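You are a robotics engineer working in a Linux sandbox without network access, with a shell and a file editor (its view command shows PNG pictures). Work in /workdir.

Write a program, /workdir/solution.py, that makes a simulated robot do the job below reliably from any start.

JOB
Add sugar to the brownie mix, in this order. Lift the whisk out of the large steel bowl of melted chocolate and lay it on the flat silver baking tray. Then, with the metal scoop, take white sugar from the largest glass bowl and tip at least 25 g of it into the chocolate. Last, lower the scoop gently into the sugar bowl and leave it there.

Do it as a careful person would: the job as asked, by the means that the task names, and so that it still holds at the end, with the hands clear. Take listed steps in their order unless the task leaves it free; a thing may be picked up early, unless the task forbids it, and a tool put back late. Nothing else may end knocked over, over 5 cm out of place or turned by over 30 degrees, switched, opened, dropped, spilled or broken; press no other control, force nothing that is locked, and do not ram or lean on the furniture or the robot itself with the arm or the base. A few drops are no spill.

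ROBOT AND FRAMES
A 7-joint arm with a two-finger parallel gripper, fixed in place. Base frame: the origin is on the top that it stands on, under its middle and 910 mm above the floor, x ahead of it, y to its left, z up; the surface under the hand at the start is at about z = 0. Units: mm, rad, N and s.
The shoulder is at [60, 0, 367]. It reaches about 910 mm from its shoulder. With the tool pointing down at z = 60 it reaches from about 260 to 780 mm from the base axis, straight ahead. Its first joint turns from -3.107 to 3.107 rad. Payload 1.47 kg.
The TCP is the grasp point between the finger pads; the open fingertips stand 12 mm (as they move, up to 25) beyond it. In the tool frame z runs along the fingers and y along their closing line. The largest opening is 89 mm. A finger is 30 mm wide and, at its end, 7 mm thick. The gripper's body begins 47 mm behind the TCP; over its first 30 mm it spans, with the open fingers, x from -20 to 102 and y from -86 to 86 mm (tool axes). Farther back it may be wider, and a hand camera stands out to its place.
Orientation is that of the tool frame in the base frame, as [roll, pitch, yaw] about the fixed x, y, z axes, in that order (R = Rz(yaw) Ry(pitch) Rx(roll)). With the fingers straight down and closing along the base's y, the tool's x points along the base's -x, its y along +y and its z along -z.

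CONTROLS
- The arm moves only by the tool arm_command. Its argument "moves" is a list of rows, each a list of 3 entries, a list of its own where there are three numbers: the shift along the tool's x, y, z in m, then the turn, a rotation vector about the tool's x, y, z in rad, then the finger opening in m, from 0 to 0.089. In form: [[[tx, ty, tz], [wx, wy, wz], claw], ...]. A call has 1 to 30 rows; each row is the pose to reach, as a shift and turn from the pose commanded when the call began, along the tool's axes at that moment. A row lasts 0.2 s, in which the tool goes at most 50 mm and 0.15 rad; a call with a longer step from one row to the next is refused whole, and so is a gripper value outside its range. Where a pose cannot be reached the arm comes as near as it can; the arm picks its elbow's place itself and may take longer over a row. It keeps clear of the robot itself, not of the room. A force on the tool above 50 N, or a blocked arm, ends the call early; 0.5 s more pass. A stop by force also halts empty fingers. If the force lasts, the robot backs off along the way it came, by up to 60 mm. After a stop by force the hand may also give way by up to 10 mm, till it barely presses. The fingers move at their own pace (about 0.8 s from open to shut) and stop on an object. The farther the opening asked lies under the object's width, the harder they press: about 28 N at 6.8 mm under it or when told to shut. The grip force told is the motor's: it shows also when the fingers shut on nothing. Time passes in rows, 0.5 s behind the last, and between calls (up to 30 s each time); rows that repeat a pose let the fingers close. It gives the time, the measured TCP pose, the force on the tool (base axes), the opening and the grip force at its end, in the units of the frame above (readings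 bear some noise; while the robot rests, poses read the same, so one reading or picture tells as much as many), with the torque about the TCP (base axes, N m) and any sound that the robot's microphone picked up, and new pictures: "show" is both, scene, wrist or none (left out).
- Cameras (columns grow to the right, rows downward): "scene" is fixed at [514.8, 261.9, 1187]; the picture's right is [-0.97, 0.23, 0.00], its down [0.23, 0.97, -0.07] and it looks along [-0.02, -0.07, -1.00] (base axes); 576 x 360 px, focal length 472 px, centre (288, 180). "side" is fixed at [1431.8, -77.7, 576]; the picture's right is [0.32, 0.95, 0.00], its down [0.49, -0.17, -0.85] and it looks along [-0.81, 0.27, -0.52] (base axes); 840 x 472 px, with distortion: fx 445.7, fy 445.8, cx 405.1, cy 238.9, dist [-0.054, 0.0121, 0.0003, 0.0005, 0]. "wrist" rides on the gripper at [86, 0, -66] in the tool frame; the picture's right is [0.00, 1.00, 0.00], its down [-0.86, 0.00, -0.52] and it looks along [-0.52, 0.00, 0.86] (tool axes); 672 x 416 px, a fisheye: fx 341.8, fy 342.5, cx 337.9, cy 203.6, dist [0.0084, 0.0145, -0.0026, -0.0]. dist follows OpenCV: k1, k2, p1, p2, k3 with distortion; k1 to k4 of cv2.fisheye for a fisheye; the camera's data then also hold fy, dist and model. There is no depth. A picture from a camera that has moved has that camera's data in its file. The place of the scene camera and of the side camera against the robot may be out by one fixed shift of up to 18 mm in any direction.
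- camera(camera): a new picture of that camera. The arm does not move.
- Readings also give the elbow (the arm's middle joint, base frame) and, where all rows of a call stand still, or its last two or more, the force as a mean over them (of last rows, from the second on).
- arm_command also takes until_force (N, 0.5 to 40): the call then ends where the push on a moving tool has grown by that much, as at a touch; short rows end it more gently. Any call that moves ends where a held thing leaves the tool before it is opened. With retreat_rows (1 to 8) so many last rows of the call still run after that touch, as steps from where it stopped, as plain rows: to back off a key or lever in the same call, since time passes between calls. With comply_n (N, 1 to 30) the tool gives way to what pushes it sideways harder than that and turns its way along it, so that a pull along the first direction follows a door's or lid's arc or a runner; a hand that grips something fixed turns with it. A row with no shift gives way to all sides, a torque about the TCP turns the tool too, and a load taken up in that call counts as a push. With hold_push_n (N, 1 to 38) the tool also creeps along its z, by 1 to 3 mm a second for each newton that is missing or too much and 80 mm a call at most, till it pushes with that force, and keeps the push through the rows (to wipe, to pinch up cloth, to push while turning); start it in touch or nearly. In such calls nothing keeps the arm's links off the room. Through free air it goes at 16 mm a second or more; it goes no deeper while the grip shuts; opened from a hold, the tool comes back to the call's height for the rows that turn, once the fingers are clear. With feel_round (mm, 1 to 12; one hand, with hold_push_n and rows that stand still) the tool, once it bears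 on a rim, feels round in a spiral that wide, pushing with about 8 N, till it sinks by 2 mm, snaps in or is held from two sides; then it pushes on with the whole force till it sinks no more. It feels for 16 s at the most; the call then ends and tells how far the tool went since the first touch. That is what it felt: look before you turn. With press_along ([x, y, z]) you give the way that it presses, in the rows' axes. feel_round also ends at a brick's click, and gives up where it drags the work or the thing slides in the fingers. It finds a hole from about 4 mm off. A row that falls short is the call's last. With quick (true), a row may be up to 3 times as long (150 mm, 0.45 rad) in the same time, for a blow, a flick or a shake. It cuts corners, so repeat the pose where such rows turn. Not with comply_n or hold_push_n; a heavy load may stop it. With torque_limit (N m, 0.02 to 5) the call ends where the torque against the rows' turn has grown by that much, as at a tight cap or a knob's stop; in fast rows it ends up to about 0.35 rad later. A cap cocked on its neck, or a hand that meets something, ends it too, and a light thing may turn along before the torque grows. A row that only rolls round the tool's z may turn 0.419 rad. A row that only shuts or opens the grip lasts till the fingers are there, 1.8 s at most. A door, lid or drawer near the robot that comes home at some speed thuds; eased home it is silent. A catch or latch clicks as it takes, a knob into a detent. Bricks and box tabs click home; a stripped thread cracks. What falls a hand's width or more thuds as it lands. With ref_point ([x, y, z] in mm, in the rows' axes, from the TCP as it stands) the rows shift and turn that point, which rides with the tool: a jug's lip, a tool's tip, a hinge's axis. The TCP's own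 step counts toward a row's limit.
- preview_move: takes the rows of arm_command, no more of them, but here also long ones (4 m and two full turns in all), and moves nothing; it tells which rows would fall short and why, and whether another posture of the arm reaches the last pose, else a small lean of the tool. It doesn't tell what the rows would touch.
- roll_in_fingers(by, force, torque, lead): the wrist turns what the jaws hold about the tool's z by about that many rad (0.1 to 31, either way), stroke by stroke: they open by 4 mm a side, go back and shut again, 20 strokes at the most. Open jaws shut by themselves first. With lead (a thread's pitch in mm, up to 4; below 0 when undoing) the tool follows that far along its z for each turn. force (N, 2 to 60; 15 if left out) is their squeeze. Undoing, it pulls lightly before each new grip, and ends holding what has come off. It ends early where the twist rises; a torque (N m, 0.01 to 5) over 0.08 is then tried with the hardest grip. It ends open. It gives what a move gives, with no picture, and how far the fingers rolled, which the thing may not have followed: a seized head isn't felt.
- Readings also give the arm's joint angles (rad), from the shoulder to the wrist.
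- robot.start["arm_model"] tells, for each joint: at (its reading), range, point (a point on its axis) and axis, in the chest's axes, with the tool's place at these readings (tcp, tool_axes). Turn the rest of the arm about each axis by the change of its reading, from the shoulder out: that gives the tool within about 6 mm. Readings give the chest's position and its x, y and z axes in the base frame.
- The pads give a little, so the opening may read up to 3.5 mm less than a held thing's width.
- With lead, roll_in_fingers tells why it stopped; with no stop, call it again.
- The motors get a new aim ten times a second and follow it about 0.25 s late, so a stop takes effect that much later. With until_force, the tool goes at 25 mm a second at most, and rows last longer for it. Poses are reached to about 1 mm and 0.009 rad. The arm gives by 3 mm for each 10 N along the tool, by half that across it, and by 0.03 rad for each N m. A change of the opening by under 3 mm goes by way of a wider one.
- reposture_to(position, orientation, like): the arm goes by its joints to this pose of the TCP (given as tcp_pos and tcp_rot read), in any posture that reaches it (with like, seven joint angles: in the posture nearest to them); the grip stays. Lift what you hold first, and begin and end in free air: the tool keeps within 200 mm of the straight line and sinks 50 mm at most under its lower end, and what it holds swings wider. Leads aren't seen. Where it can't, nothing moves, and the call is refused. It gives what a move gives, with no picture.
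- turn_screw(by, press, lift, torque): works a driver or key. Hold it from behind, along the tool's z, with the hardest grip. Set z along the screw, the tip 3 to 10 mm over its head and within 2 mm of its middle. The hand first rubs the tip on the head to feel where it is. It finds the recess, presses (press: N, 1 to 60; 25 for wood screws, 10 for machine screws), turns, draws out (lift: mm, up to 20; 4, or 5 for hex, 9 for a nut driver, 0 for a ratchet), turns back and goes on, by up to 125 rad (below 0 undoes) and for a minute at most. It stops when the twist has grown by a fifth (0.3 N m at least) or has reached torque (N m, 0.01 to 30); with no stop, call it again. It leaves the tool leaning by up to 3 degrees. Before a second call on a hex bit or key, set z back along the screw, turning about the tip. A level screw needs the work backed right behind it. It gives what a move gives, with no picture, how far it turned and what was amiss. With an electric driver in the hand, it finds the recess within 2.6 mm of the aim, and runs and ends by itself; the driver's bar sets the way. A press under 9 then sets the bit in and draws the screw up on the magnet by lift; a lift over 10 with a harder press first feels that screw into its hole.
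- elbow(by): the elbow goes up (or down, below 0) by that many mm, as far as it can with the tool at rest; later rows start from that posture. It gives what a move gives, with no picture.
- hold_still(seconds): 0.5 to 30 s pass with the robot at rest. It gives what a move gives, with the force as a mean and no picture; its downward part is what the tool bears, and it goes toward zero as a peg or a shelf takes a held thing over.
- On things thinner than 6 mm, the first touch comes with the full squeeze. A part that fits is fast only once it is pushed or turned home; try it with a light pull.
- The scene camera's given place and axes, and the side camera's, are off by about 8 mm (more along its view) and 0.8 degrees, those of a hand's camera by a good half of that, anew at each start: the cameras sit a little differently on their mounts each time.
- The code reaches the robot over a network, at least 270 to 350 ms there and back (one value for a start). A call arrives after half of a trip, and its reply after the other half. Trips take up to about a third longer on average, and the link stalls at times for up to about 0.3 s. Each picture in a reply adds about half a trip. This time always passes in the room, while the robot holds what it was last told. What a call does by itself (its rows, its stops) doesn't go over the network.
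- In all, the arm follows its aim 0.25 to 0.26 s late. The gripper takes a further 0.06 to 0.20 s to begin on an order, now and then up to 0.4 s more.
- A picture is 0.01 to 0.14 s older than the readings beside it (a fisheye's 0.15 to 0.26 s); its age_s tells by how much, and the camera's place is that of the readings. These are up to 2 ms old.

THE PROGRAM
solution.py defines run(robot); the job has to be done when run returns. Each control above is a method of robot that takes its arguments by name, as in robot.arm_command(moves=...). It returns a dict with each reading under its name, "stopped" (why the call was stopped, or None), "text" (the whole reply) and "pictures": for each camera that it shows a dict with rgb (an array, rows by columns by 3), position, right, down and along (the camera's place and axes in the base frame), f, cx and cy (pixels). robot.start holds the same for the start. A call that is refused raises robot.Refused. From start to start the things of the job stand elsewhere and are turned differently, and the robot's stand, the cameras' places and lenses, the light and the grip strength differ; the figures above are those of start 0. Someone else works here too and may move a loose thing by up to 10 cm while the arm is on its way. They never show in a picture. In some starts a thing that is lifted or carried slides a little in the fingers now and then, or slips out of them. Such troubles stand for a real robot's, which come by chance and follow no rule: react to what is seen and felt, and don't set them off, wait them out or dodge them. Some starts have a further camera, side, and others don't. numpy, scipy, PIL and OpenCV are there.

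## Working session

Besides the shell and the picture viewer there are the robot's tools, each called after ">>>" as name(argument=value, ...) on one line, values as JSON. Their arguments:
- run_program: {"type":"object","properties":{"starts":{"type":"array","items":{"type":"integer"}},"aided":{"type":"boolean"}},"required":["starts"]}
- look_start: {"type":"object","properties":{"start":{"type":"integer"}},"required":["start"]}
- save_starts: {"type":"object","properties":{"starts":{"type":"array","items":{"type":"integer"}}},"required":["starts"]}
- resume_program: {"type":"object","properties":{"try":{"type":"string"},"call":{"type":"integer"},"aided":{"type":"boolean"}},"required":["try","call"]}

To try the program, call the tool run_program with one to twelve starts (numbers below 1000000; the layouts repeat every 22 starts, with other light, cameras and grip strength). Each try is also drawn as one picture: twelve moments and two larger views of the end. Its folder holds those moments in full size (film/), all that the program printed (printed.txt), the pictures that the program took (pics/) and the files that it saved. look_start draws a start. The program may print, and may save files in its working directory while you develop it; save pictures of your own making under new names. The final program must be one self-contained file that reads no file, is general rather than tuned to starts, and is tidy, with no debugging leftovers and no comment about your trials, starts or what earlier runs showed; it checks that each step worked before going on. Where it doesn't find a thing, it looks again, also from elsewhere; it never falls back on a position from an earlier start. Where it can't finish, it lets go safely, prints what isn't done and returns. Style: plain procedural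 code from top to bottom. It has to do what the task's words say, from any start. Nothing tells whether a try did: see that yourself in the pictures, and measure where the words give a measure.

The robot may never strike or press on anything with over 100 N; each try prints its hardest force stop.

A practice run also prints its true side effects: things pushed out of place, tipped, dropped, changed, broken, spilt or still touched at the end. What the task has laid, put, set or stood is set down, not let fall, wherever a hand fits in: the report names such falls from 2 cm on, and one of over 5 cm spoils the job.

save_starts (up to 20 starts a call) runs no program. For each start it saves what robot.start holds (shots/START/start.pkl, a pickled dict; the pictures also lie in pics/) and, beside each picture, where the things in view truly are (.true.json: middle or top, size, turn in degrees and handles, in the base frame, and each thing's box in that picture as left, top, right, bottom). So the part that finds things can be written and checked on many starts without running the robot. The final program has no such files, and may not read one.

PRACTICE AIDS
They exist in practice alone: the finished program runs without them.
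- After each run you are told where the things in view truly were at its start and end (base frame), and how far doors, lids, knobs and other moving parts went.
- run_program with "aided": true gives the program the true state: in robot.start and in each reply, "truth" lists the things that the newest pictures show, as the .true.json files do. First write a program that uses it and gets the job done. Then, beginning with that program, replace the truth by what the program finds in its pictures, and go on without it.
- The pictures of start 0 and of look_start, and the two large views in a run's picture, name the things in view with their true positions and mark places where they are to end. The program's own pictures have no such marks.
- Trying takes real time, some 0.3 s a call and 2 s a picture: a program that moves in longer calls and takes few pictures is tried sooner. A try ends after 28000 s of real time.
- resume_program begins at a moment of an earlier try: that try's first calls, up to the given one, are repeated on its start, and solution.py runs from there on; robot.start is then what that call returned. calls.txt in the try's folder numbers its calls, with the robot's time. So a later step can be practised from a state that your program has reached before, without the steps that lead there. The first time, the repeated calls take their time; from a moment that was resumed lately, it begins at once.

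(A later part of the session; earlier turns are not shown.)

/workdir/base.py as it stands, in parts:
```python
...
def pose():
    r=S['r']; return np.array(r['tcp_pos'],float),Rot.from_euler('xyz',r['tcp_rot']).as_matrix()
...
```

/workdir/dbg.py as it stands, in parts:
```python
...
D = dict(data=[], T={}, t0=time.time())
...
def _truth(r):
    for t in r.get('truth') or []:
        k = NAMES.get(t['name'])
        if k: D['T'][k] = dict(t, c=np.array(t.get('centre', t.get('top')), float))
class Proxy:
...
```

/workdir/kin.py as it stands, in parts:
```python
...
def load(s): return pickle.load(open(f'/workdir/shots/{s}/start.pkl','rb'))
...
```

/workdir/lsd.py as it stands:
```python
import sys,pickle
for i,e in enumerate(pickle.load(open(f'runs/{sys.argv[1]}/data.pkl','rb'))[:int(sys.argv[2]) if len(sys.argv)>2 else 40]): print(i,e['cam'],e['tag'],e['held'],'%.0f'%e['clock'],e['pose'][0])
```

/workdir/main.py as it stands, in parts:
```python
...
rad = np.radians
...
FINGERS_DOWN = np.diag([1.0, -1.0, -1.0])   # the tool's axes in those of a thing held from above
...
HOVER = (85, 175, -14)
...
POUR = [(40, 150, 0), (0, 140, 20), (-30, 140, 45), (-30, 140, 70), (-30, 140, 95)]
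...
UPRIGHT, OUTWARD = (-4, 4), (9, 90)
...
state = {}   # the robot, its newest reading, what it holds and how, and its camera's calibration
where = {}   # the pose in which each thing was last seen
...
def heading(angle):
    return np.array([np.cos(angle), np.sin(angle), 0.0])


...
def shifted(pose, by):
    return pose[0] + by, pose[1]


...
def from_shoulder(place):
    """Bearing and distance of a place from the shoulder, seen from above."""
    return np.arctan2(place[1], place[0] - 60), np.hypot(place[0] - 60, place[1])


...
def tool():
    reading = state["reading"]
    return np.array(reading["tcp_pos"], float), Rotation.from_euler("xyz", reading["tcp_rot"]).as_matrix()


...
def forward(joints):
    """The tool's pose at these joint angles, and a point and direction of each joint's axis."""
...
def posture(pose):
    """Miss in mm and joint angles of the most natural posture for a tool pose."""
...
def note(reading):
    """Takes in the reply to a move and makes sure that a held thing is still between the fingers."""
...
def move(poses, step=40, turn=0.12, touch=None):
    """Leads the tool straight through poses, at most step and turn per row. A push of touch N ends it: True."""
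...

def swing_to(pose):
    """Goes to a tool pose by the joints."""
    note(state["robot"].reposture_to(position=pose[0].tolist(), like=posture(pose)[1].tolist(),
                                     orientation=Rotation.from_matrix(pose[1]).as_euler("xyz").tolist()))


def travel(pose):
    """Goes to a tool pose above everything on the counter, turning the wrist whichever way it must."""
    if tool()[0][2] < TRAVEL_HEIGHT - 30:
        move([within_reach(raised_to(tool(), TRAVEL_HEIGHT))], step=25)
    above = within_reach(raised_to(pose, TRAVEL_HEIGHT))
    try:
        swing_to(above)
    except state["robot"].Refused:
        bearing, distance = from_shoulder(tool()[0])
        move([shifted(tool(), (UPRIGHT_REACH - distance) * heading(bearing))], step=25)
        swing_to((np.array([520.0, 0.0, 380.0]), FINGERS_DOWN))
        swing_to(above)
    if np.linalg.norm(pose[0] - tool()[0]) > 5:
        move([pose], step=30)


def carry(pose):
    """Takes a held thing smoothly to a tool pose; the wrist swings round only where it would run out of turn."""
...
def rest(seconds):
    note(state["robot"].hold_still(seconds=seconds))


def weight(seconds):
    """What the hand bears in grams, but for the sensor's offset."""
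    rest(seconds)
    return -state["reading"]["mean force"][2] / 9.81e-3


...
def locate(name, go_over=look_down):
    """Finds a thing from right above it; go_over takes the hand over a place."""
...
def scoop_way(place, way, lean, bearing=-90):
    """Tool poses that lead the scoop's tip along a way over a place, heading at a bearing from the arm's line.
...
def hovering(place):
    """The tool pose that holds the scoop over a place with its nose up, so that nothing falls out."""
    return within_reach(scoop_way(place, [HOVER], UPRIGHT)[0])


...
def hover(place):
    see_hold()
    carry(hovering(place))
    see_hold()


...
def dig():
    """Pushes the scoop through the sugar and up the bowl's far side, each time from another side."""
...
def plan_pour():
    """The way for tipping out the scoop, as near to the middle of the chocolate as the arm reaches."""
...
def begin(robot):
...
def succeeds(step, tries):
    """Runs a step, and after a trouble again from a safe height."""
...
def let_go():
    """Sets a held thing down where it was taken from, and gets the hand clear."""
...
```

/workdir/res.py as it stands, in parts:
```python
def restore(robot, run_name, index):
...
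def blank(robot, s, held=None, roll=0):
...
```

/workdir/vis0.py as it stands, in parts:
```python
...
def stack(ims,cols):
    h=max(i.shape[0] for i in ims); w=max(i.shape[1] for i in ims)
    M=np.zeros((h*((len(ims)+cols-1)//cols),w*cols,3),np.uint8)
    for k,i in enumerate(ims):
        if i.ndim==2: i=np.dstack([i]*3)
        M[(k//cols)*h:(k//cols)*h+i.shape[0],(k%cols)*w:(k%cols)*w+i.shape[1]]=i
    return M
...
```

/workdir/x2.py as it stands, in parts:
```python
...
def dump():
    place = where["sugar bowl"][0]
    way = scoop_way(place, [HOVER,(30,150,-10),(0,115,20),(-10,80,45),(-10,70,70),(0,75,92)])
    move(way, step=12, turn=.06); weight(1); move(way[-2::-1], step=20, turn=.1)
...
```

```bash
cd /workdir; cat > x7.py <<'E'
def run(robot):
    blank(robot, 109, 'scoop', -7)
    np.set_printoptions(precision=2)
    J = lambda: np.array(state['reading']['joint angles'])
    def attempt(tag, pose, like=None):
        try:
            k = dict(like=list(map(float, like))) if like is not None else {}
            note(robot.reposture_to(position=pose[0].tolist(), orientation=Rotation.from_matrix(pose[1]).as_euler("xyz").tolist(), **k))
            print(tag, 'ok', J(), tool()[0]); return True
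        except robot.Refused as e: print(tag, 'refused')
    bearing, distance = from_shoulder(tool()[0])
    move([shifted(tool(), (430 - distance) * heading(bearing))], step=25); print(J())
    park = (np.array([520., 0, 380]), FINGERS_DOWN); goal = posture(park)[1]
    for rep in range(3):
        for share in (1, .85, .7, .55, .4, .25):
            q = J() + (goal - J()) * share
            if attempt('share %.2f' % share, forward(q)[0], q): break
        if share == 1: break
E
cat main.py dbg.py res.py x7.py > solution.py
```

```text
(no output)
```

>>> resume_program(try="028_start109", call=49)

```text
start 109: the program ran to its end; ended at 111 s after 6 calls; force stops 0; side effects: scoop is still touched; picture: runs/032_start109/film.png
truly, at the start (base frame, mm): steel balloon whisk middle [670.0, 279.0, 90.0], turned 140.0 degrees; baking sheet top [824.0, 30.0, 4.0], turned 0.0 degrees; flour scoop middle [357.0, -63.0, 21.0], turned -161.0 degrees; large glass bowl of sugar middle [265.0, 275.0, 53.0], turned 29.0 degrees; large steel mixing bowl middle [619.0, 333.0, 53.0], turned 0.0 degrees; sugar bowl top [265.0, 275.0, 5.0], turned 29.0 degrees
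truly, at the end (base frame, mm): steel balloon whisk middle [821.0, 22.0, 29.0], turned 25.0 degrees; baking sheet top [824.0, 30.0, 4.0], turned 0.0 degrees; flour scoop middle [557.0, 2.0, 373.0], turned -180.0 degrees; large glass bowl of sugar middle [265.0, 275.0, 53.0], turned 29.0 degrees; large steel mixing bowl middle [619.0, 333.0, 53.0], turned 0.0 degrees; sugar bowl top [265.0, 275.0, 5.0], turned 29.0 degrees
[ 1.93  0.12 -2.18  2.38 -0.01  0.76 -0.57]
share 1.00 refused
share 0.85 refused
share 0.70 ok [ 0.87 -0.01 -0.94  2.09 -0.01  1.09 -0.17] [513.7 -33.8 312. ]
share 1.00 ok [ 0.   -0.06  0.    1.96 -0.    1.25  0.  ] [519.7   0.1 380.2]
```

```bash
cd /workdir; python - <<'E'
s=open('main.py').read()
def rep(a,b,n=1):
    global s
    assert s.count(a)==n,(a,s.count(a))
    s=s.replace(a,b)
a=s.index('def swing_to'); b=s.index('def travel')
s=s[:a]+'''def swing_to(pose, stages=1):
    """Goes to a tool pose by the joints, into the most natural posture."""
    goal = posture(pose)[1]
    for left in range(stages, 0, -1):
        joints = goal + (state["reading"]["joint angles"] - goal) * (left - 1) / left
        place, axes = forward(joints)[0] if left > 1 else pose
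        note(state["robot"].reposture_to(position=place.tolist(), like=joints.tolist(),
                                         orientation=Rotation.from_matrix(axes).as_euler("xyz").tolist()))


'''+s[b:]
rep('''        swing_to((np.array([520.0, 0.0, 380.0]), FINGERS_DOWN))
        swing_to(above)
''','''        swing_to((np.array([520.0, 0.0, 380.0]), FINGERS_DOWN), stages=3)
        swing_to(above, stages=3)
''')
open('main.py','w').write(s)
E
cat > x7.py <<'E'
def run(robot):
    blank(robot, 109, 'scoop', -7)
    np.set_printoptions(precision=2)
    global note
    n0 = note
    def note(r): n0(r); print(np.array(r['joint angles']), tool()[0], 'short' if 'reach' in r['text'] else '')
    travel(hovering(where['sugar bowl'][0]))
E
cat main.py dbg.py res.py x7.py > solution.py
```

```text
(no output)
```

>>> resume_program(try="028_start109", call=49)

```text
start 109: the program ran to its end; ended at 119 s after 10 calls; force stops 0; side effects: scoop is still touched; picture: runs/033_start109/film.png
truly, at the start (base frame, mm): steel balloon whisk middle [670.0, 279.0, 90.0], turned 140.0 degrees; baking sheet top [824.0, 30.0, 4.0], turned 0.0 degrees; flour scoop middle [357.0, -63.0, 21.0], turned -161.0 degrees; large glass bowl of sugar middle [265.0, 275.0, 53.0], turned 29.0 degrees; large steel mixing bowl middle [619.0, 333.0, 53.0], turned 0.0 degrees; sugar bowl top [265.0, 275.0, 5.0], turned 29.0 degrees
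truly, at the end (base frame, mm): steel balloon whisk middle [821.0, 22.0, 29.0], turned 25.0 degrees; baking sheet top [824.0, 30.0, 4.0], turned 0.0 degrees; flour scoop middle [247.0, 294.0, 163.0], turned 143.0 degrees; large glass bowl of sugar middle [265.0, 275.0, 53.0], turned 29.0 degrees; large steel mixing bowl middle [619.0, 333.0, 53.0], turned 0.0 degrees; sugar bowl top [265.0, 275.0, 5.0], turned 29.0 degrees; glass bowl of flour middle [154.0, 620.0, 43.0], turned 0.0 degrees; small glass bowl of cocoa middle [349.0, 635.0, 28.0], turned 0.0 degrees; top left bench unit drawer middle [35.0, 117.0, -131.0], slid to 0.0 (shut 0.0, open 475.0); kitchen scale middle [-150.0, 280.0, 9.0], turned 0.0 degrees; mixer bowl middle [-102.0, 535.0, 116.0], turned 0.0 degrees; stand mixer beater middle [-120.0, 535.0, 131.0], turned to 0.0 degrees (shut 0.0, open 180.0)
truly, parts that move: stand mixer beater turns from 0 (shut) to 180 (open) degrees: 0 at the start, 0 to 0 on the way, 0 at the end; top left bench unit drawer slides from 0 (shut) to 475 (open) mm: 0 at the start, 0 to 0 on the way, 0 at the end
[ 1.94  0.12 -2.19  2.38 -0.02  0.76 -0.57] [ 474.  -120.3  248.7] 
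[ 1.2   0.03 -1.36  2.24 -0.05  0.93 -0.35] [492.4 -80.1 258.3] 
[ 0.63 -0.02 -0.71  2.09 -0.02  1.09 -0.18] [511.9 -39.6 311.2] 
[ 0.02 -0.06 -0.02  1.96  0.    1.24 -0.01] [519.6  -0.4 379.9] 
[ 0.41 -0.14  0.    2.17 -0.11  1.12  0.7 ] [458.9 154.  336.3] 
[ 0.8  -0.22  0.03  2.38 -0.21  1.    1.39] [348.8 263.2 292.8] 
[ 1.19 -0.29  0.06  2.59 -0.31  0.87  2.07] [213.7 314.2 250.1] 
[ 1.12 -0.04  0.09  2.65 -0.47  0.59  2.24] [215.5 314.8 160.3]
```

```bash
cd /workdir; cat > x8.py <<'E'
VERBOSE = False
_flush = lambda tag: None
def run(robot):
    _truth(robot.start); begin(Proxy(robot))
    locate('tray'); locate('steel bowl')
    succeeds(take_scoop, 4)
    dig()
    out = np.array([420., -400, 0])
    for b in (30, 0, -25): carry(hovering(np.array([60., 0, 0]) + 440 * heading(rad(b))))
    carry(hovering(out))
    move(scoop_way(out, POUR, UPRIGHT), step=20, turn=.12); rest(1.5); move(scoop_way(out, POUR[-2::-1] + [HOVER], UPRIGHT), step=20, turn=.1)
    let_go(); rest(2); print('A', state['reading']['clock'])
    succeeds(move_whisk, 4); succeeds(take_scoop, 4)
    hover(where["sugar bowl"][0]); e = weight(10); dig(); hover(where["steel bowl"][0]); print('load', weight(10) - e)
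    locate("steel bowl", hover); print('B', state['reading']['clock'], len(D['data']))
    pickle.dump(D['data'], open('data.pkl', 'wb'))
E
cat main.py dbg.py x8.py > solution.py
```

```text
(no output)
```

>>> run_program(starts=[4], aided=true)

```text
start 4: the program ran to its end; ended at 322 s after 138 calls; force stops 0; side effects: spilled 110 ml or g; scoop is still touched; something was spilt; picture: runs/034_start4/film.png
truly, at the start (base frame, mm): steel balloon whisk middle [696.0, 251.0, 90.0], turned 140.0 degrees; baking sheet top [850.0, 2.0, 4.0], turned 0.0 degrees; flour scoop middle [428.0, -21.0, 21.0], turned 0.0 degrees; large glass bowl of sugar middle [288.0, 235.0, 53.0], turned 84.0 degrees; large steel mixing bowl middle [645.0, 305.0, 53.0], turned 0.0 degrees; sugar bowl top [288.0, 235.0, 5.0], turned 84.0 degrees
truly, at the end (base frame, mm): steel balloon whisk middle [851.0, 3.0, 29.0], turned 26.0 degrees; baking sheet top [850.0, 2.0, 4.0], turned 0.0 degrees; flour scoop middle [635.0, 329.0, 162.0], turned 117.0 degrees; large glass bowl of sugar middle [288.0, 235.0, 53.0], turned 84.0 degrees; large steel mixing bowl middle [645.0, 305.0, 53.0], turned 0.0 degrees; sugar bowl top [288.0, 235.0, 5.0], turned 84.0 degrees; egg middle [620.0, 631.0, 39.0], turned 1.0 degrees; egg middle [560.0, 631.0, 39.0], turned -1.0 degrees; ramekin middle [765.0, 597.0, 23.0], turned 0.0 degrees; white egg tray middle [590.0, 660.0, 11.0], turned 0.0 degrees; egg middle [620.0, 691.0, 39.0], turned -1.0 degrees; egg middle [560.0, 690.0, 39.0], turned 0.0 degrees; small glass bowl of cocoa middle [375.0, 607.0, 28.0], turned 0.0 degrees; lid middle [765.0, 717.0, 95.0], turned 8.0 degrees; spice jar middle [765.0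, 717.0, 50.0], turned 8.0 degrees; glass bowl of chocolate chips middle [920.0, 627.0, 33.0], turned 0.0 degrees
truly, parts that move: stand mixer beater turns from 0 (shut) to 180 (open) degrees: 0 at the start, 0 to 0 on the way, 0 at the end
Trouble: the scoop is no longer where it was
A 155.4
load 54.026503567787984
B 320.7 42
```

```bash
cd /workdir; tail -5 runs/034_start4/calls.txt; grep -n "155\.\|hold_still" runs/034_start4/calls.txt | tr '\n' ';'; python lsd.py 034_start4 50 | tail -3
```

```text
134 318.8 s hold_still
135 319.1 s camera
136 320.7 s arm_command
137 321.0 s camera
138 321.7 s camera
15:15 29.2 s hold_still;53:53 119.9 s hold_still;55:55 126.5 s hold_still;65:65 155.4 s hold_still;86:86 195.9 s hold_still;122:122 277.2 s hold_still;134:134 318.8 s hold_still;39 wrist see_hold/hover/locate/run/<module> scoop 319 [616.8 362.8 159.1]
40 wrist see_hold/hover/locate/run/<module> scoop 321 [616.1 362.  159.1]
41 wrist spot/locate/run/<module> scoop 321 [616.1 362.  159.1]
```

View /workdir/runs/034_start4/film.png

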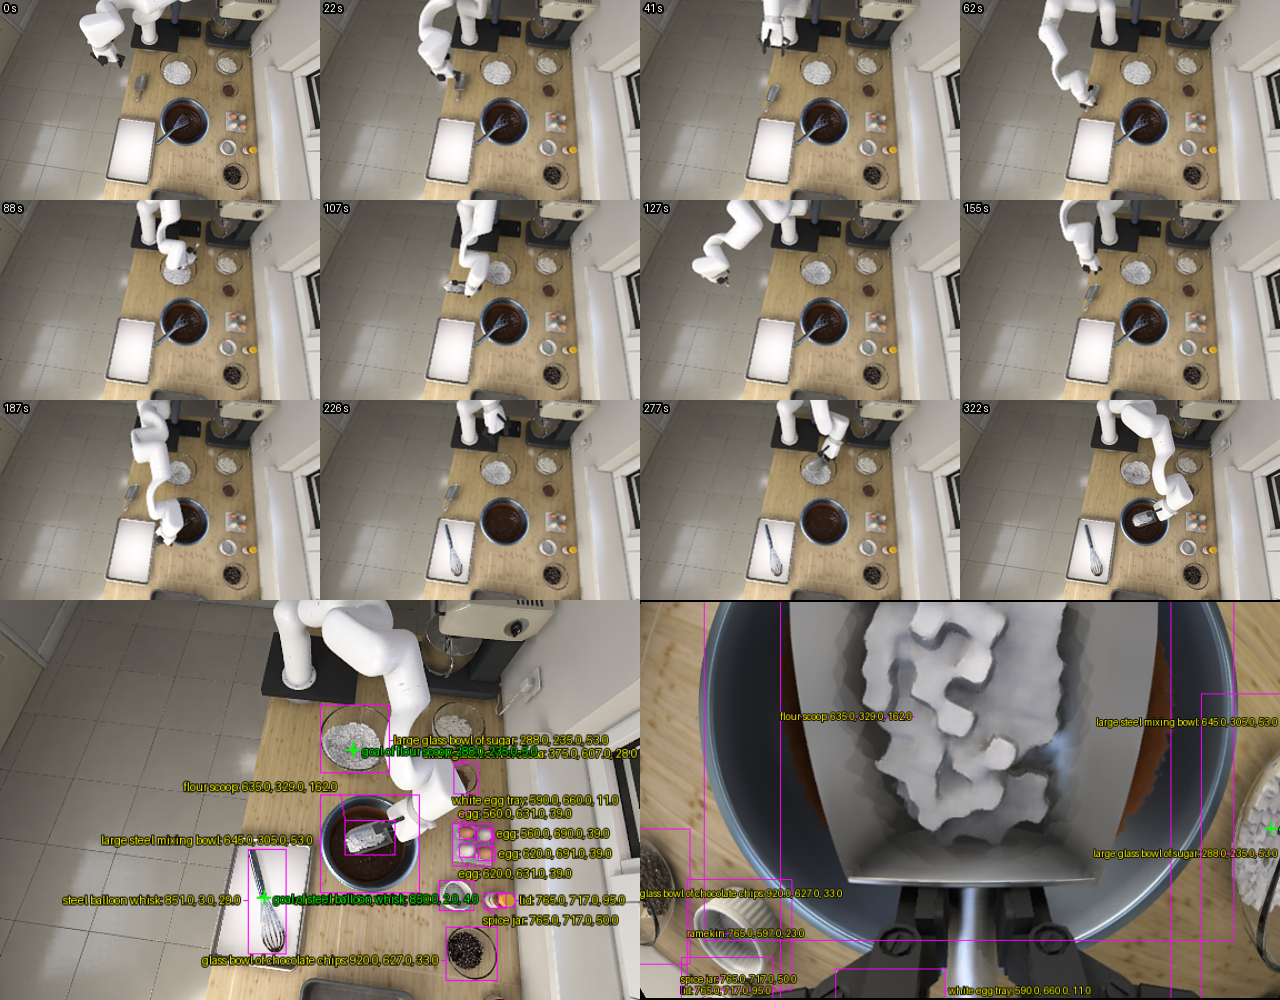

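```bash
cd /workdir; cat > x9.py <<'E'
VERBOSE = False
_flush = lambda tag: None
def W(z, u=-30, end=95): return [(40, max(z, 140) + 10, 0), (0, max(z, 120), 20), (u, z, 45), (u, z, 70), (u, z, end)]
def run(robot):
    global POUR
    restore(robot, '034_start4', 41); state['reading'] = robot.hold_still(seconds=.5)
    v = open('/workdir/variant.txt').read().strip(); T = []
    def timed(f, *a, **k):
        t = time.time(); f(*a, **k); T.append('%.0f' % (time.time() - t))
    top = tool()
    if v == 'back':
        place = where['sugar bowl'][0]; carry(hovering(place))
        way = scoop_way(place, [(30,150,-10),(0,115,20),(-10,80,45),(-10,70,70),(0,75,92)], OUTWARD)
        timed(move, way, step=12, turn=.06); rest(1); move(way[-2::-1], step=20, turn=.1)
    else:
        o = dict(z=140, u=-30, end=95, step=20, turn=.12, wait=1.5, side=0); o.update(eval('dict(%s)' % v))
        POUR = W(o['z'], o['u'], o['end'])
        b = where['steel bowl'][0]; where['steel bowl'] = shifted(where['steel bowl'], -o['side'] * heading(from_shoulder(b)[0]))
        way = plan_pour()
        timed(move, way[:1], step=12, turn=0.06)
        timed(move, way[1:], step=o['step'], turn=o['turn'])
        if o['wait']: timed(rest, o['wait'])
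        timed(move, way[-2::-1] + [top], step=20, turn=0.1)
    timed(rest, 5); timed(rest, 5)
    print('VARIANT', v, 'real', *T)
E
cat main.py dbg.py res.py x9.py > solution.py; echo back > variant.txt
```

```text
(no output)
```

>>> resume_program(try="034_start4", call=138)

```text
start 4: the program ran to its end; ended at 355 s after 8 calls; force stops 0; side effects: spilled 64 ml or g; scoop is still touched; something was spilt; picture: runs/035_start4/film.png
truly, at the start (base frame, mm): steel balloon whisk middle [696.0, 251.0, 90.0], turned 140.0 degrees; baking sheet top [850.0, 2.0, 4.0], turned 0.0 degrees; flour scoop middle [428.0, -21.0, 21.0], turned 0.0 degrees; large glass bowl of sugar middle [288.0, 235.0, 53.0], turned 84.0 degrees; large steel mixing bowl middle [645.0, 305.0, 53.0], turned 0.0 degrees; sugar bowl top [288.0, 235.0, 5.0], turned 84.0 degrees
truly, at the end (base frame, mm): steel balloon whisk middle [851.0, 3.0, 29.0], turned 26.0 degrees; baking sheet top [850.0, 2.0, 4.0], turned 0.0 degrees; flour scoop middle [233.0, 295.0, 146.0], turned 136.0 degrees; large glass bowl of sugar middle [288.0, 235.0, 53.0], turned 84.0 degrees; large steel mixing bowl middle [645.0, 305.0, 53.0], turned 0.0 degrees; sugar bowl top [288.0, 235.0, 5.0], turned 84.0 degrees; glass bowl of flour middle [180.0, 592.0, 43.0], turned 0.0 degrees; kitchen scale tare button middle [-95.0, 194.0, 19.0], slid to -0.0 (shut 0.0, open 2.0); small glass bowl of cocoa middle [375.0, 607.0, 28.0], turned 0.0 degrees; kitchen scale middle [-150.0, 280.0, 9.0], turned 0.0 degrees; mixer bowl middle [-102.0, 535.0, 116.0], turned 0.0 degrees; stand mixer beater middle [-120.0, 535.0, 131.0], turned to 0.0 degrees (shut 0.0, open 180.0)
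truly, parts that move: left bench cupboard door turns from 0 (shut) to 108 (open) degrees: 0 at the start, 0 to 0 on the way, 0 at the end; top left bench unit drawer slides from 0 (shut) to 475 (open) mm: 0 at the start, 0 to 0 on the way, 0 at the end; stand mixer beater turns from 0 (shut) to 180 (open) degrees: 0 at the start, 0 to 0 on the way, 0 at the end; right bench cupboard door turns from 0 (shut) to 108 (open) degrees: 0 at the start, 0 to 0 on the way, 0 at the end; kitchen scale tare button slides from 0 (shut) to 2 (open) mm: -0 at the start, -0 to -0 on the way, -0 at the end
VARIANT back real 18 6 5
```

```bash
cd /workdir; echo "z=140" > variant.txt
```

```text
(no output)
```

>>> resume_program(try="034_start4", call=138)

```text
start 4: the program ran to its end; ended at 349 s after 7 calls; force stops 0; side effects: spilled 64 ml or g; scoop is still touched; something was spilt; picture: runs/036_start4/film.png
truly, at the start (base frame, mm): steel balloon whisk middle [696.0, 251.0, 90.0], turned 140.0 degrees; baking sheet top [850.0, 2.0, 4.0], turned 0.0 degrees; flour scoop middle [428.0, -21.0, 21.0], turned 0.0 degrees; large glass bowl of sugar middle [288.0, 235.0, 53.0], turned 84.0 degrees; large steel mixing bowl middle [645.0, 305.0, 53.0], turned 0.0 degrees; sugar bowl top [288.0, 235.0, 5.0], turned 84.0 degrees
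truly, at the end (base frame, mm): steel balloon whisk middle [851.0, 3.0, 29.0], turned 26.0 degrees; baking sheet top [850.0, 2.0, 4.0], turned 0.0 degrees; flour scoop middle [634.0, 329.0, 162.0], turned 117.0 degrees; large glass bowl of sugar middle [288.0, 235.0, 53.0], turned 84.0 degrees; large steel mixing bowl middle [645.0, 305.0, 53.0], turned 0.0 degrees; sugar bowl top [288.0, 235.0, 5.0], turned 84.0 degrees; egg middle [620.0, 631.0, 39.0], turned 1.0 degrees; egg middle [560.0, 631.0, 39.0], turned -1.0 degrees; ramekin middle [765.0, 597.0, 23.0], turned 0.0 degrees; white egg tray middle [590.0, 660.0, 11.0], turned 0.0 degrees; egg middle [620.0, 691.0, 39.0], turned -1.0 degrees; egg middle [560.0, 690.0, 39.0], turned 0.0 degrees; small glass bowl of cocoa middle [375.0, 607.0, 28.0], turned 0.0 degrees; lid middle [765.0, 717.0, 95.0], turned 8.0 degrees; spice jar middle [765.0, 717.0, 50.0], turned 8.0 degrees; glass bowl of chocolate chips middle [920.0, 627.0, 33.0], turned 0.0 degrees
VARIANT z=140 real 3 147 70 100 6 11
```

```bash
cd /workdir; python - <<'E'
import json,glob,numpy as np,cv2
from vis0 import stack
ims=[]
for s in range(100,112):
    d=f'runs/028_start{s}/pics'; best=None
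    for f in sorted(glob.glob(d+'/*wrist.json')):
        j=json.load(open(f)); p=j['position']
        if p[0]>700 and p[1]<120 and p[2]>440: best=f
    im=cv2.imread(best[:-4]+'png')[90:320,170:510]; im=cv2.resize(im,None,fx=1.15,fy=1.15,interpolation=cv2.INTER_CUBIC)
    cv2.putText(im,str(s),(3,18),0,.6,(0,0,255),2); ims.append(im)
cv2.imwrite('/tmp/a.png',stack(ims,4))
E
grep -n "" runs/028_start108/calls.txt | sed -n 28,38p | tr '\n' ';'; echo;  grep -n "" runs/028_start110/calls.txt | sed -n 28,38p | tr '\n' ';'
```

```text
28:28 65.7 s arm_command;29:29 68.3 s reposture_to;30:30 68.8 s camera;31:31 71.1 s reposture_to;32:32 71.6 s camera;33:33 76.0 s reposture_to;34:34 76.5 s camera;35:35 79.8 s reposture_to;36:36 80.2 s camera;37:37 86.2 s reposture_to;38:38 89.3 s arm_command;
28:28 69.2 s arm_command;29:29 70.9 s arm_command;30:30 72.7 s arm_command;31:31 74.7 s reposture_to;32:32 75.1 s camera;33:33 77.5 s reposture_to;34:34 77.9 s camera;35:35 82.5 s reposture_to;36:36 82.9 s camera;37:37 85.8 s reposture_to;38:38 86.2 s camera;
```

View /tmp/a.png

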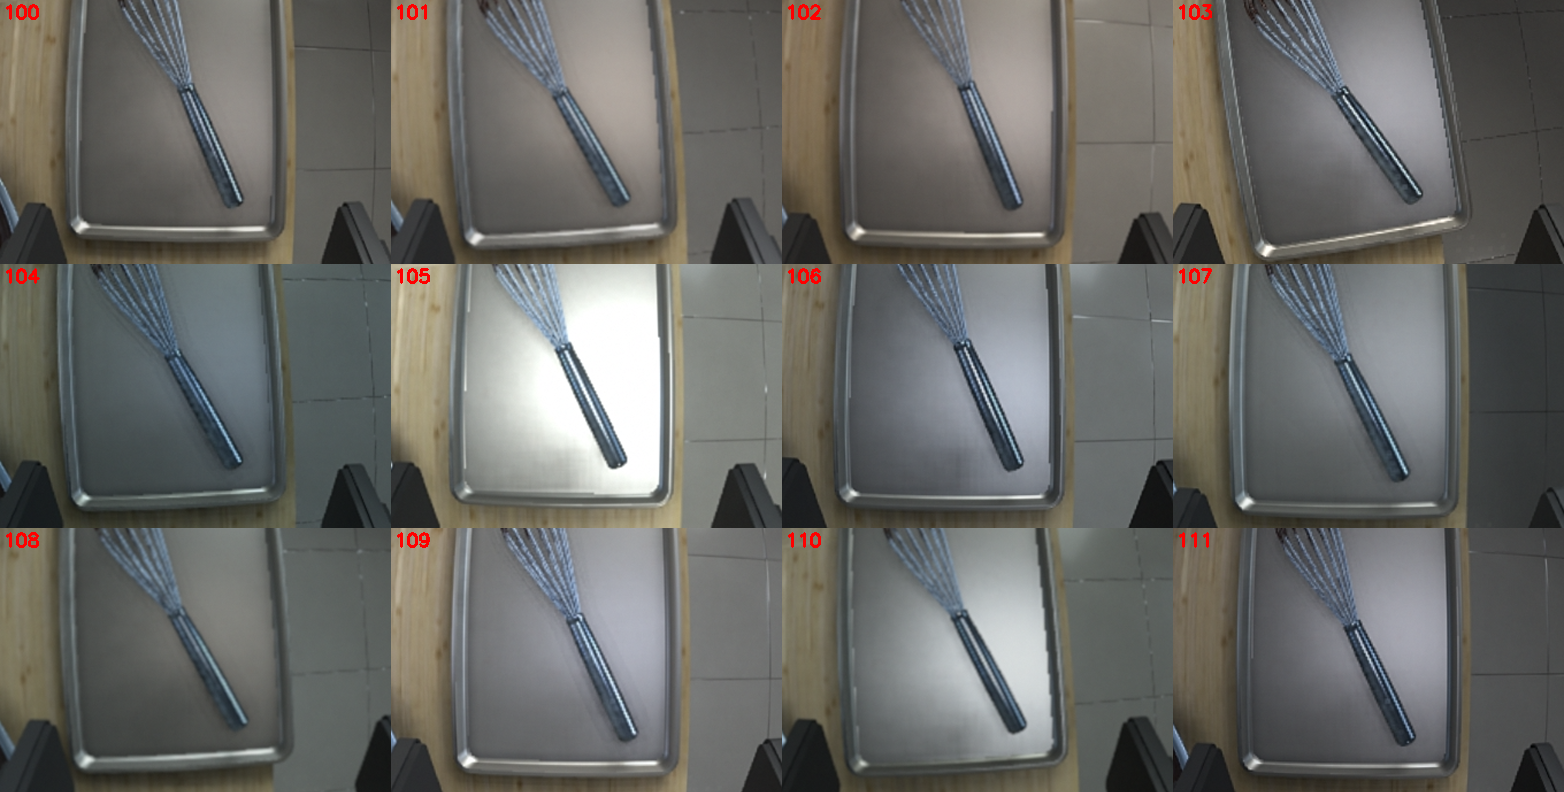

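```bash
cd /workdir; echo "wait=7" > variant.txt
```

```text
(no output)
```

>>> resume_program(try="034_start4", call=138)

```text
start 4: the program ran to its end; ended at 354 s after 7 calls; force stops 0; side effects: spilled 64 ml or g; scoop is still touched; something was spilt; picture: runs/037_start4/film.png
truly, at the start (base frame, mm): steel balloon whisk middle [696.0, 251.0, 90.0], turned 140.0 degrees; baking sheet top [850.0, 2.0, 4.0], turned 0.0 degrees; flour scoop middle [428.0, -21.0, 21.0], turned 0.0 degrees; large glass bowl of sugar middle [288.0, 235.0, 53.0], turned 84.0 degrees; large steel mixing bowl middle [645.0, 305.0, 53.0], turned 0.0 degrees; sugar bowl top [288.0, 235.0, 5.0], turned 84.0 degrees
truly, at the end (base frame, mm): steel balloon whisk middle [851.0, 3.0, 29.0], turned 26.0 degrees; baking sheet top [850.0, 2.0, 4.0], turned 0.0 degrees; flour scoop middle [636.0, 329.0, 161.0], turned 117.0 degrees; large glass bowl of sugar middle [288.0, 235.0, 53.0], turned 84.0 degrees; large steel mixing bowl middle [645.0, 305.0, 53.0], turned 0.0 degrees; sugar bowl top [288.0, 235.0, 5.0], turned 84.0 degrees; egg middle [620.0, 631.0, 39.0], turned 1.0 degrees; egg middle [560.0, 631.0, 39.0], turned -1.0 degrees; ramekin middle [765.0, 597.0, 23.0], turned 0.0 degrees; white egg tray middle [590.0, 660.0, 11.0], turned 0.0 degrees; egg middle [620.0, 691.0, 39.0], turned -1.0 degrees; egg middle [560.0, 690.0, 39.0], turned 0.0 degrees; small glass bowl of cocoa middle [375.0, 607.0, 28.0], turned 0.0 degrees; lid middle [765.0, 717.0, 95.0], turned 8.0 degrees; spice jar middle [765.0, 717.0, 50.0], turned 8.0 degrees; glass bowl of chocolate chips middle [920.0, 627.0, 33.0], turned 0.0 degrees
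VARIANT wait=7 real 4 130 110 39 12 6
```

```bash
cd /workdir; echo "z=185" > variant.txt
```

```text
(no output)
```

>>> resume_program(try="034_start4", call=138)

```text
start 4: the program ran to its end; ended at 349 s after 7 calls; force stops 0; side effects: spilled 64 ml or g; scoop is still touched; something was spilt; picture: runs/038_start4/film.png
truly, at the start (base frame, mm): steel balloon whisk middle [696.0, 251.0, 90.0], turned 140.0 degrees; baking sheet top [850.0, 2.0, 4.0], turned 0.0 degrees; flour scoop middle [428.0, -21.0, 21.0], turned 0.0 degrees; large glass bowl of sugar middle [288.0, 235.0, 53.0], turned 84.0 degrees; large steel mixing bowl middle [645.0, 305.0, 53.0], turned 0.0 degrees; sugar bowl top [288.0, 235.0, 5.0], turned 84.0 degrees
truly, at the end (base frame, mm): steel balloon whisk middle [851.0, 3.0, 29.0], turned 26.0 degrees; baking sheet top [850.0, 2.0, 4.0], turned 0.0 degrees; flour scoop middle [637.0, 325.0, 147.0], turned 117.0 degrees; large glass bowl of sugar middle [288.0, 235.0, 53.0], turned 84.0 degrees; large steel mixing bowl middle [645.0, 305.0, 53.0], turned 0.0 degrees; sugar bowl top [288.0, 235.0, 5.0], turned 84.0 degrees; egg middle [620.0, 631.0, 39.0], turned 1.0 degrees; egg middle [560.0, 631.0, 39.0], turned -1.0 degrees; ramekin middle [765.0, 597.0, 23.0], turned 0.0 degrees; white egg tray middle [590.0, 660.0, 11.0], turned 0.0 degrees; egg middle [620.0, 691.0, 39.0], turned -1.0 degrees; egg middle [560.0, 690.0, 39.0], turned 0.0 degrees; small glass bowl of cocoa middle [375.0, 607.0, 28.0], turned 0.0 degrees; lid middle [765.0, 717.0, 95.0], turned 8.0 degrees; spice jar middle [765.0, 717.0, 50.0], turned 8.0 degrees; glass bowl of chocolate chips middle [920.0, 627.0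, 33.0], turned 0.0 degrees
VARIANT z=185 real 4 144 189 95 5 11
```

```bash
cd /workdir; echo "z=85,u=-20" > variant.txt
```

```text
(no output)
```

>>> resume_program(try="034_start4", call=138)

```text
start 4: the program ran to its end; ended at 349 s after 7 calls; force stops 0; side effects: spilled 64 ml or g; scoop is still touched; something was spilt; picture: runs/039_start4/film.png
truly, at the start (base frame, mm): steel balloon whisk middle [696.0, 251.0, 90.0], turned 140.0 degrees; baking sheet top [850.0, 2.0, 4.0], turned 0.0 degrees; flour scoop middle [428.0, -21.0, 21.0], turned 0.0 degrees; large glass bowl of sugar middle [288.0, 235.0, 53.0], turned 84.0 degrees; large steel mixing bowl middle [645.0, 305.0, 53.0], turned 0.0 degrees; sugar bowl top [288.0, 235.0, 5.0], turned 84.0 degrees
truly, at the end (base frame, mm): steel balloon whisk middle [851.0, 3.0, 29.0], turned 26.0 degrees; baking sheet top [850.0, 2.0, 4.0], turned 0.0 degrees; flour scoop middle [635.0, 327.0, 158.0], turned 117.0 degrees; large glass bowl of sugar middle [288.0, 235.0, 53.0], turned 84.0 degrees; large steel mixing bowl middle [645.0, 305.0, 53.0], turned 0.0 degrees; sugar bowl top [288.0, 235.0, 5.0], turned 84.0 degrees; egg middle [620.0, 631.0, 39.0], turned 1.0 degrees; egg middle [560.0, 631.0, 39.0], turned -1.0 degrees; ramekin middle [765.0, 597.0, 23.0], turned 0.0 degrees; white egg tray middle [590.0, 660.0, 11.0], turned 0.0 degrees; egg middle [620.0, 691.0, 39.0], turned -1.0 degrees; egg middle [560.0, 690.0, 39.0], turned 0.0 degrees; small glass bowl of cocoa middle [375.0, 607.0, 28.0], turned 0.0 degrees; lid middle [765.0, 717.0, 95.0], turned 8.0 degrees; spice jar middle [765.0, 717.0, 50.0], turned 8.0 degrees; glass bowl of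 chocolate chips middle [920.0, 627.0, 33.0], turned 0.0 degrees
VARIANT z=85,u=-20 real 3 167 118 199 8 13
```

```bash
cd /workdir; echo "z=75,u=-20,step=10,turn=.05" > variant.txt
```

```text
(no output)
```

>>> resume_program(try="034_start4", call=138)

```text
start 4: the program ran to its end; ended at 354 s after 8 calls; force stops 0; side effects: spilled 79 ml or g; scoop is still touched; something was spilt; picture: runs/040_start4/film.png
truly, at the start (base frame, mm): steel balloon whisk middle [696.0, 251.0, 90.0], turned 140.0 degrees; baking sheet top [850.0, 2.0, 4.0], turned 0.0 degrees; flour scoop middle [428.0, -21.0, 21.0], turned 0.0 degrees; large glass bowl of sugar middle [288.0, 235.0, 53.0], turned 84.0 degrees; large steel mixing bowl middle [645.0, 305.0, 53.0], turned 0.0 degrees; sugar bowl top [288.0, 235.0, 5.0], turned 84.0 degrees
truly, at the end (base frame, mm): steel balloon whisk middle [862.0, -21.0, 29.0], turned 21.0 degrees; baking sheet top [850.0, 2.0, 4.0], turned 0.0 degrees; flour scoop middle [636.0, 327.0, 164.0], turned 117.0 degrees; large glass bowl of sugar middle [288.0, 235.0, 53.0], turned 84.0 degrees; large steel mixing bowl middle [645.0, 305.0, 53.0], turned 0.0 degrees; sugar bowl top [288.0, 235.0, 5.0], turned 84.0 degrees; egg middle [620.0, 631.0, 39.0], turned 1.0 degrees; egg middle [560.0, 631.0, 39.0], turned -1.0 degrees; ramekin middle [765.0, 597.0, 23.0], turned 0.0 degrees; white egg tray middle [590.0, 660.0, 11.0], turned 0.0 degrees; egg middle [620.0, 691.0, 39.0], turned -1.0 degrees; egg middle [560.0, 690.0, 39.0], turned 0.0 degrees; small glass bowl of cocoa middle [375.0, 607.0, 28.0], turned 0.0 degrees; lid middle [765.0, 717.0, 95.0], turned 8.0 degrees; spice jar middle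 [765.0, 717.0, 50.0], turned 8.0 degrees; glass bowl of chocolate chips middle [920.0, 627.0, 33.0], turned 0.0 degrees
VARIANT z=75,u=-20,step=10,turn=.05 real 4 446 37 289 14 6
```

```bash
cd /workdir; python - <<'E'
import glob,cv2,json
from vis0 import stack
ims=[]
for s in (108,110,100,103,105,106):
    fs=sorted(glob.glob(f'runs/028_start{s}/pics/*wrist.png'))
    for f in (fs[-11],fs[-7],fs[-6],fs[-1]):
        im=cv2.resize(cv2.imread(f),None,fx=.55,fy=.55,interpolation=cv2.INTER_AREA); cv2.putText(im,f'{s} {f[-13:-10]}',(3,18),0,.6,(0,0,255),2); ims.append(im)
cv2.imwrite('/tmp/a.png',stack(ims,4))
E
```

```text
(no output)
```

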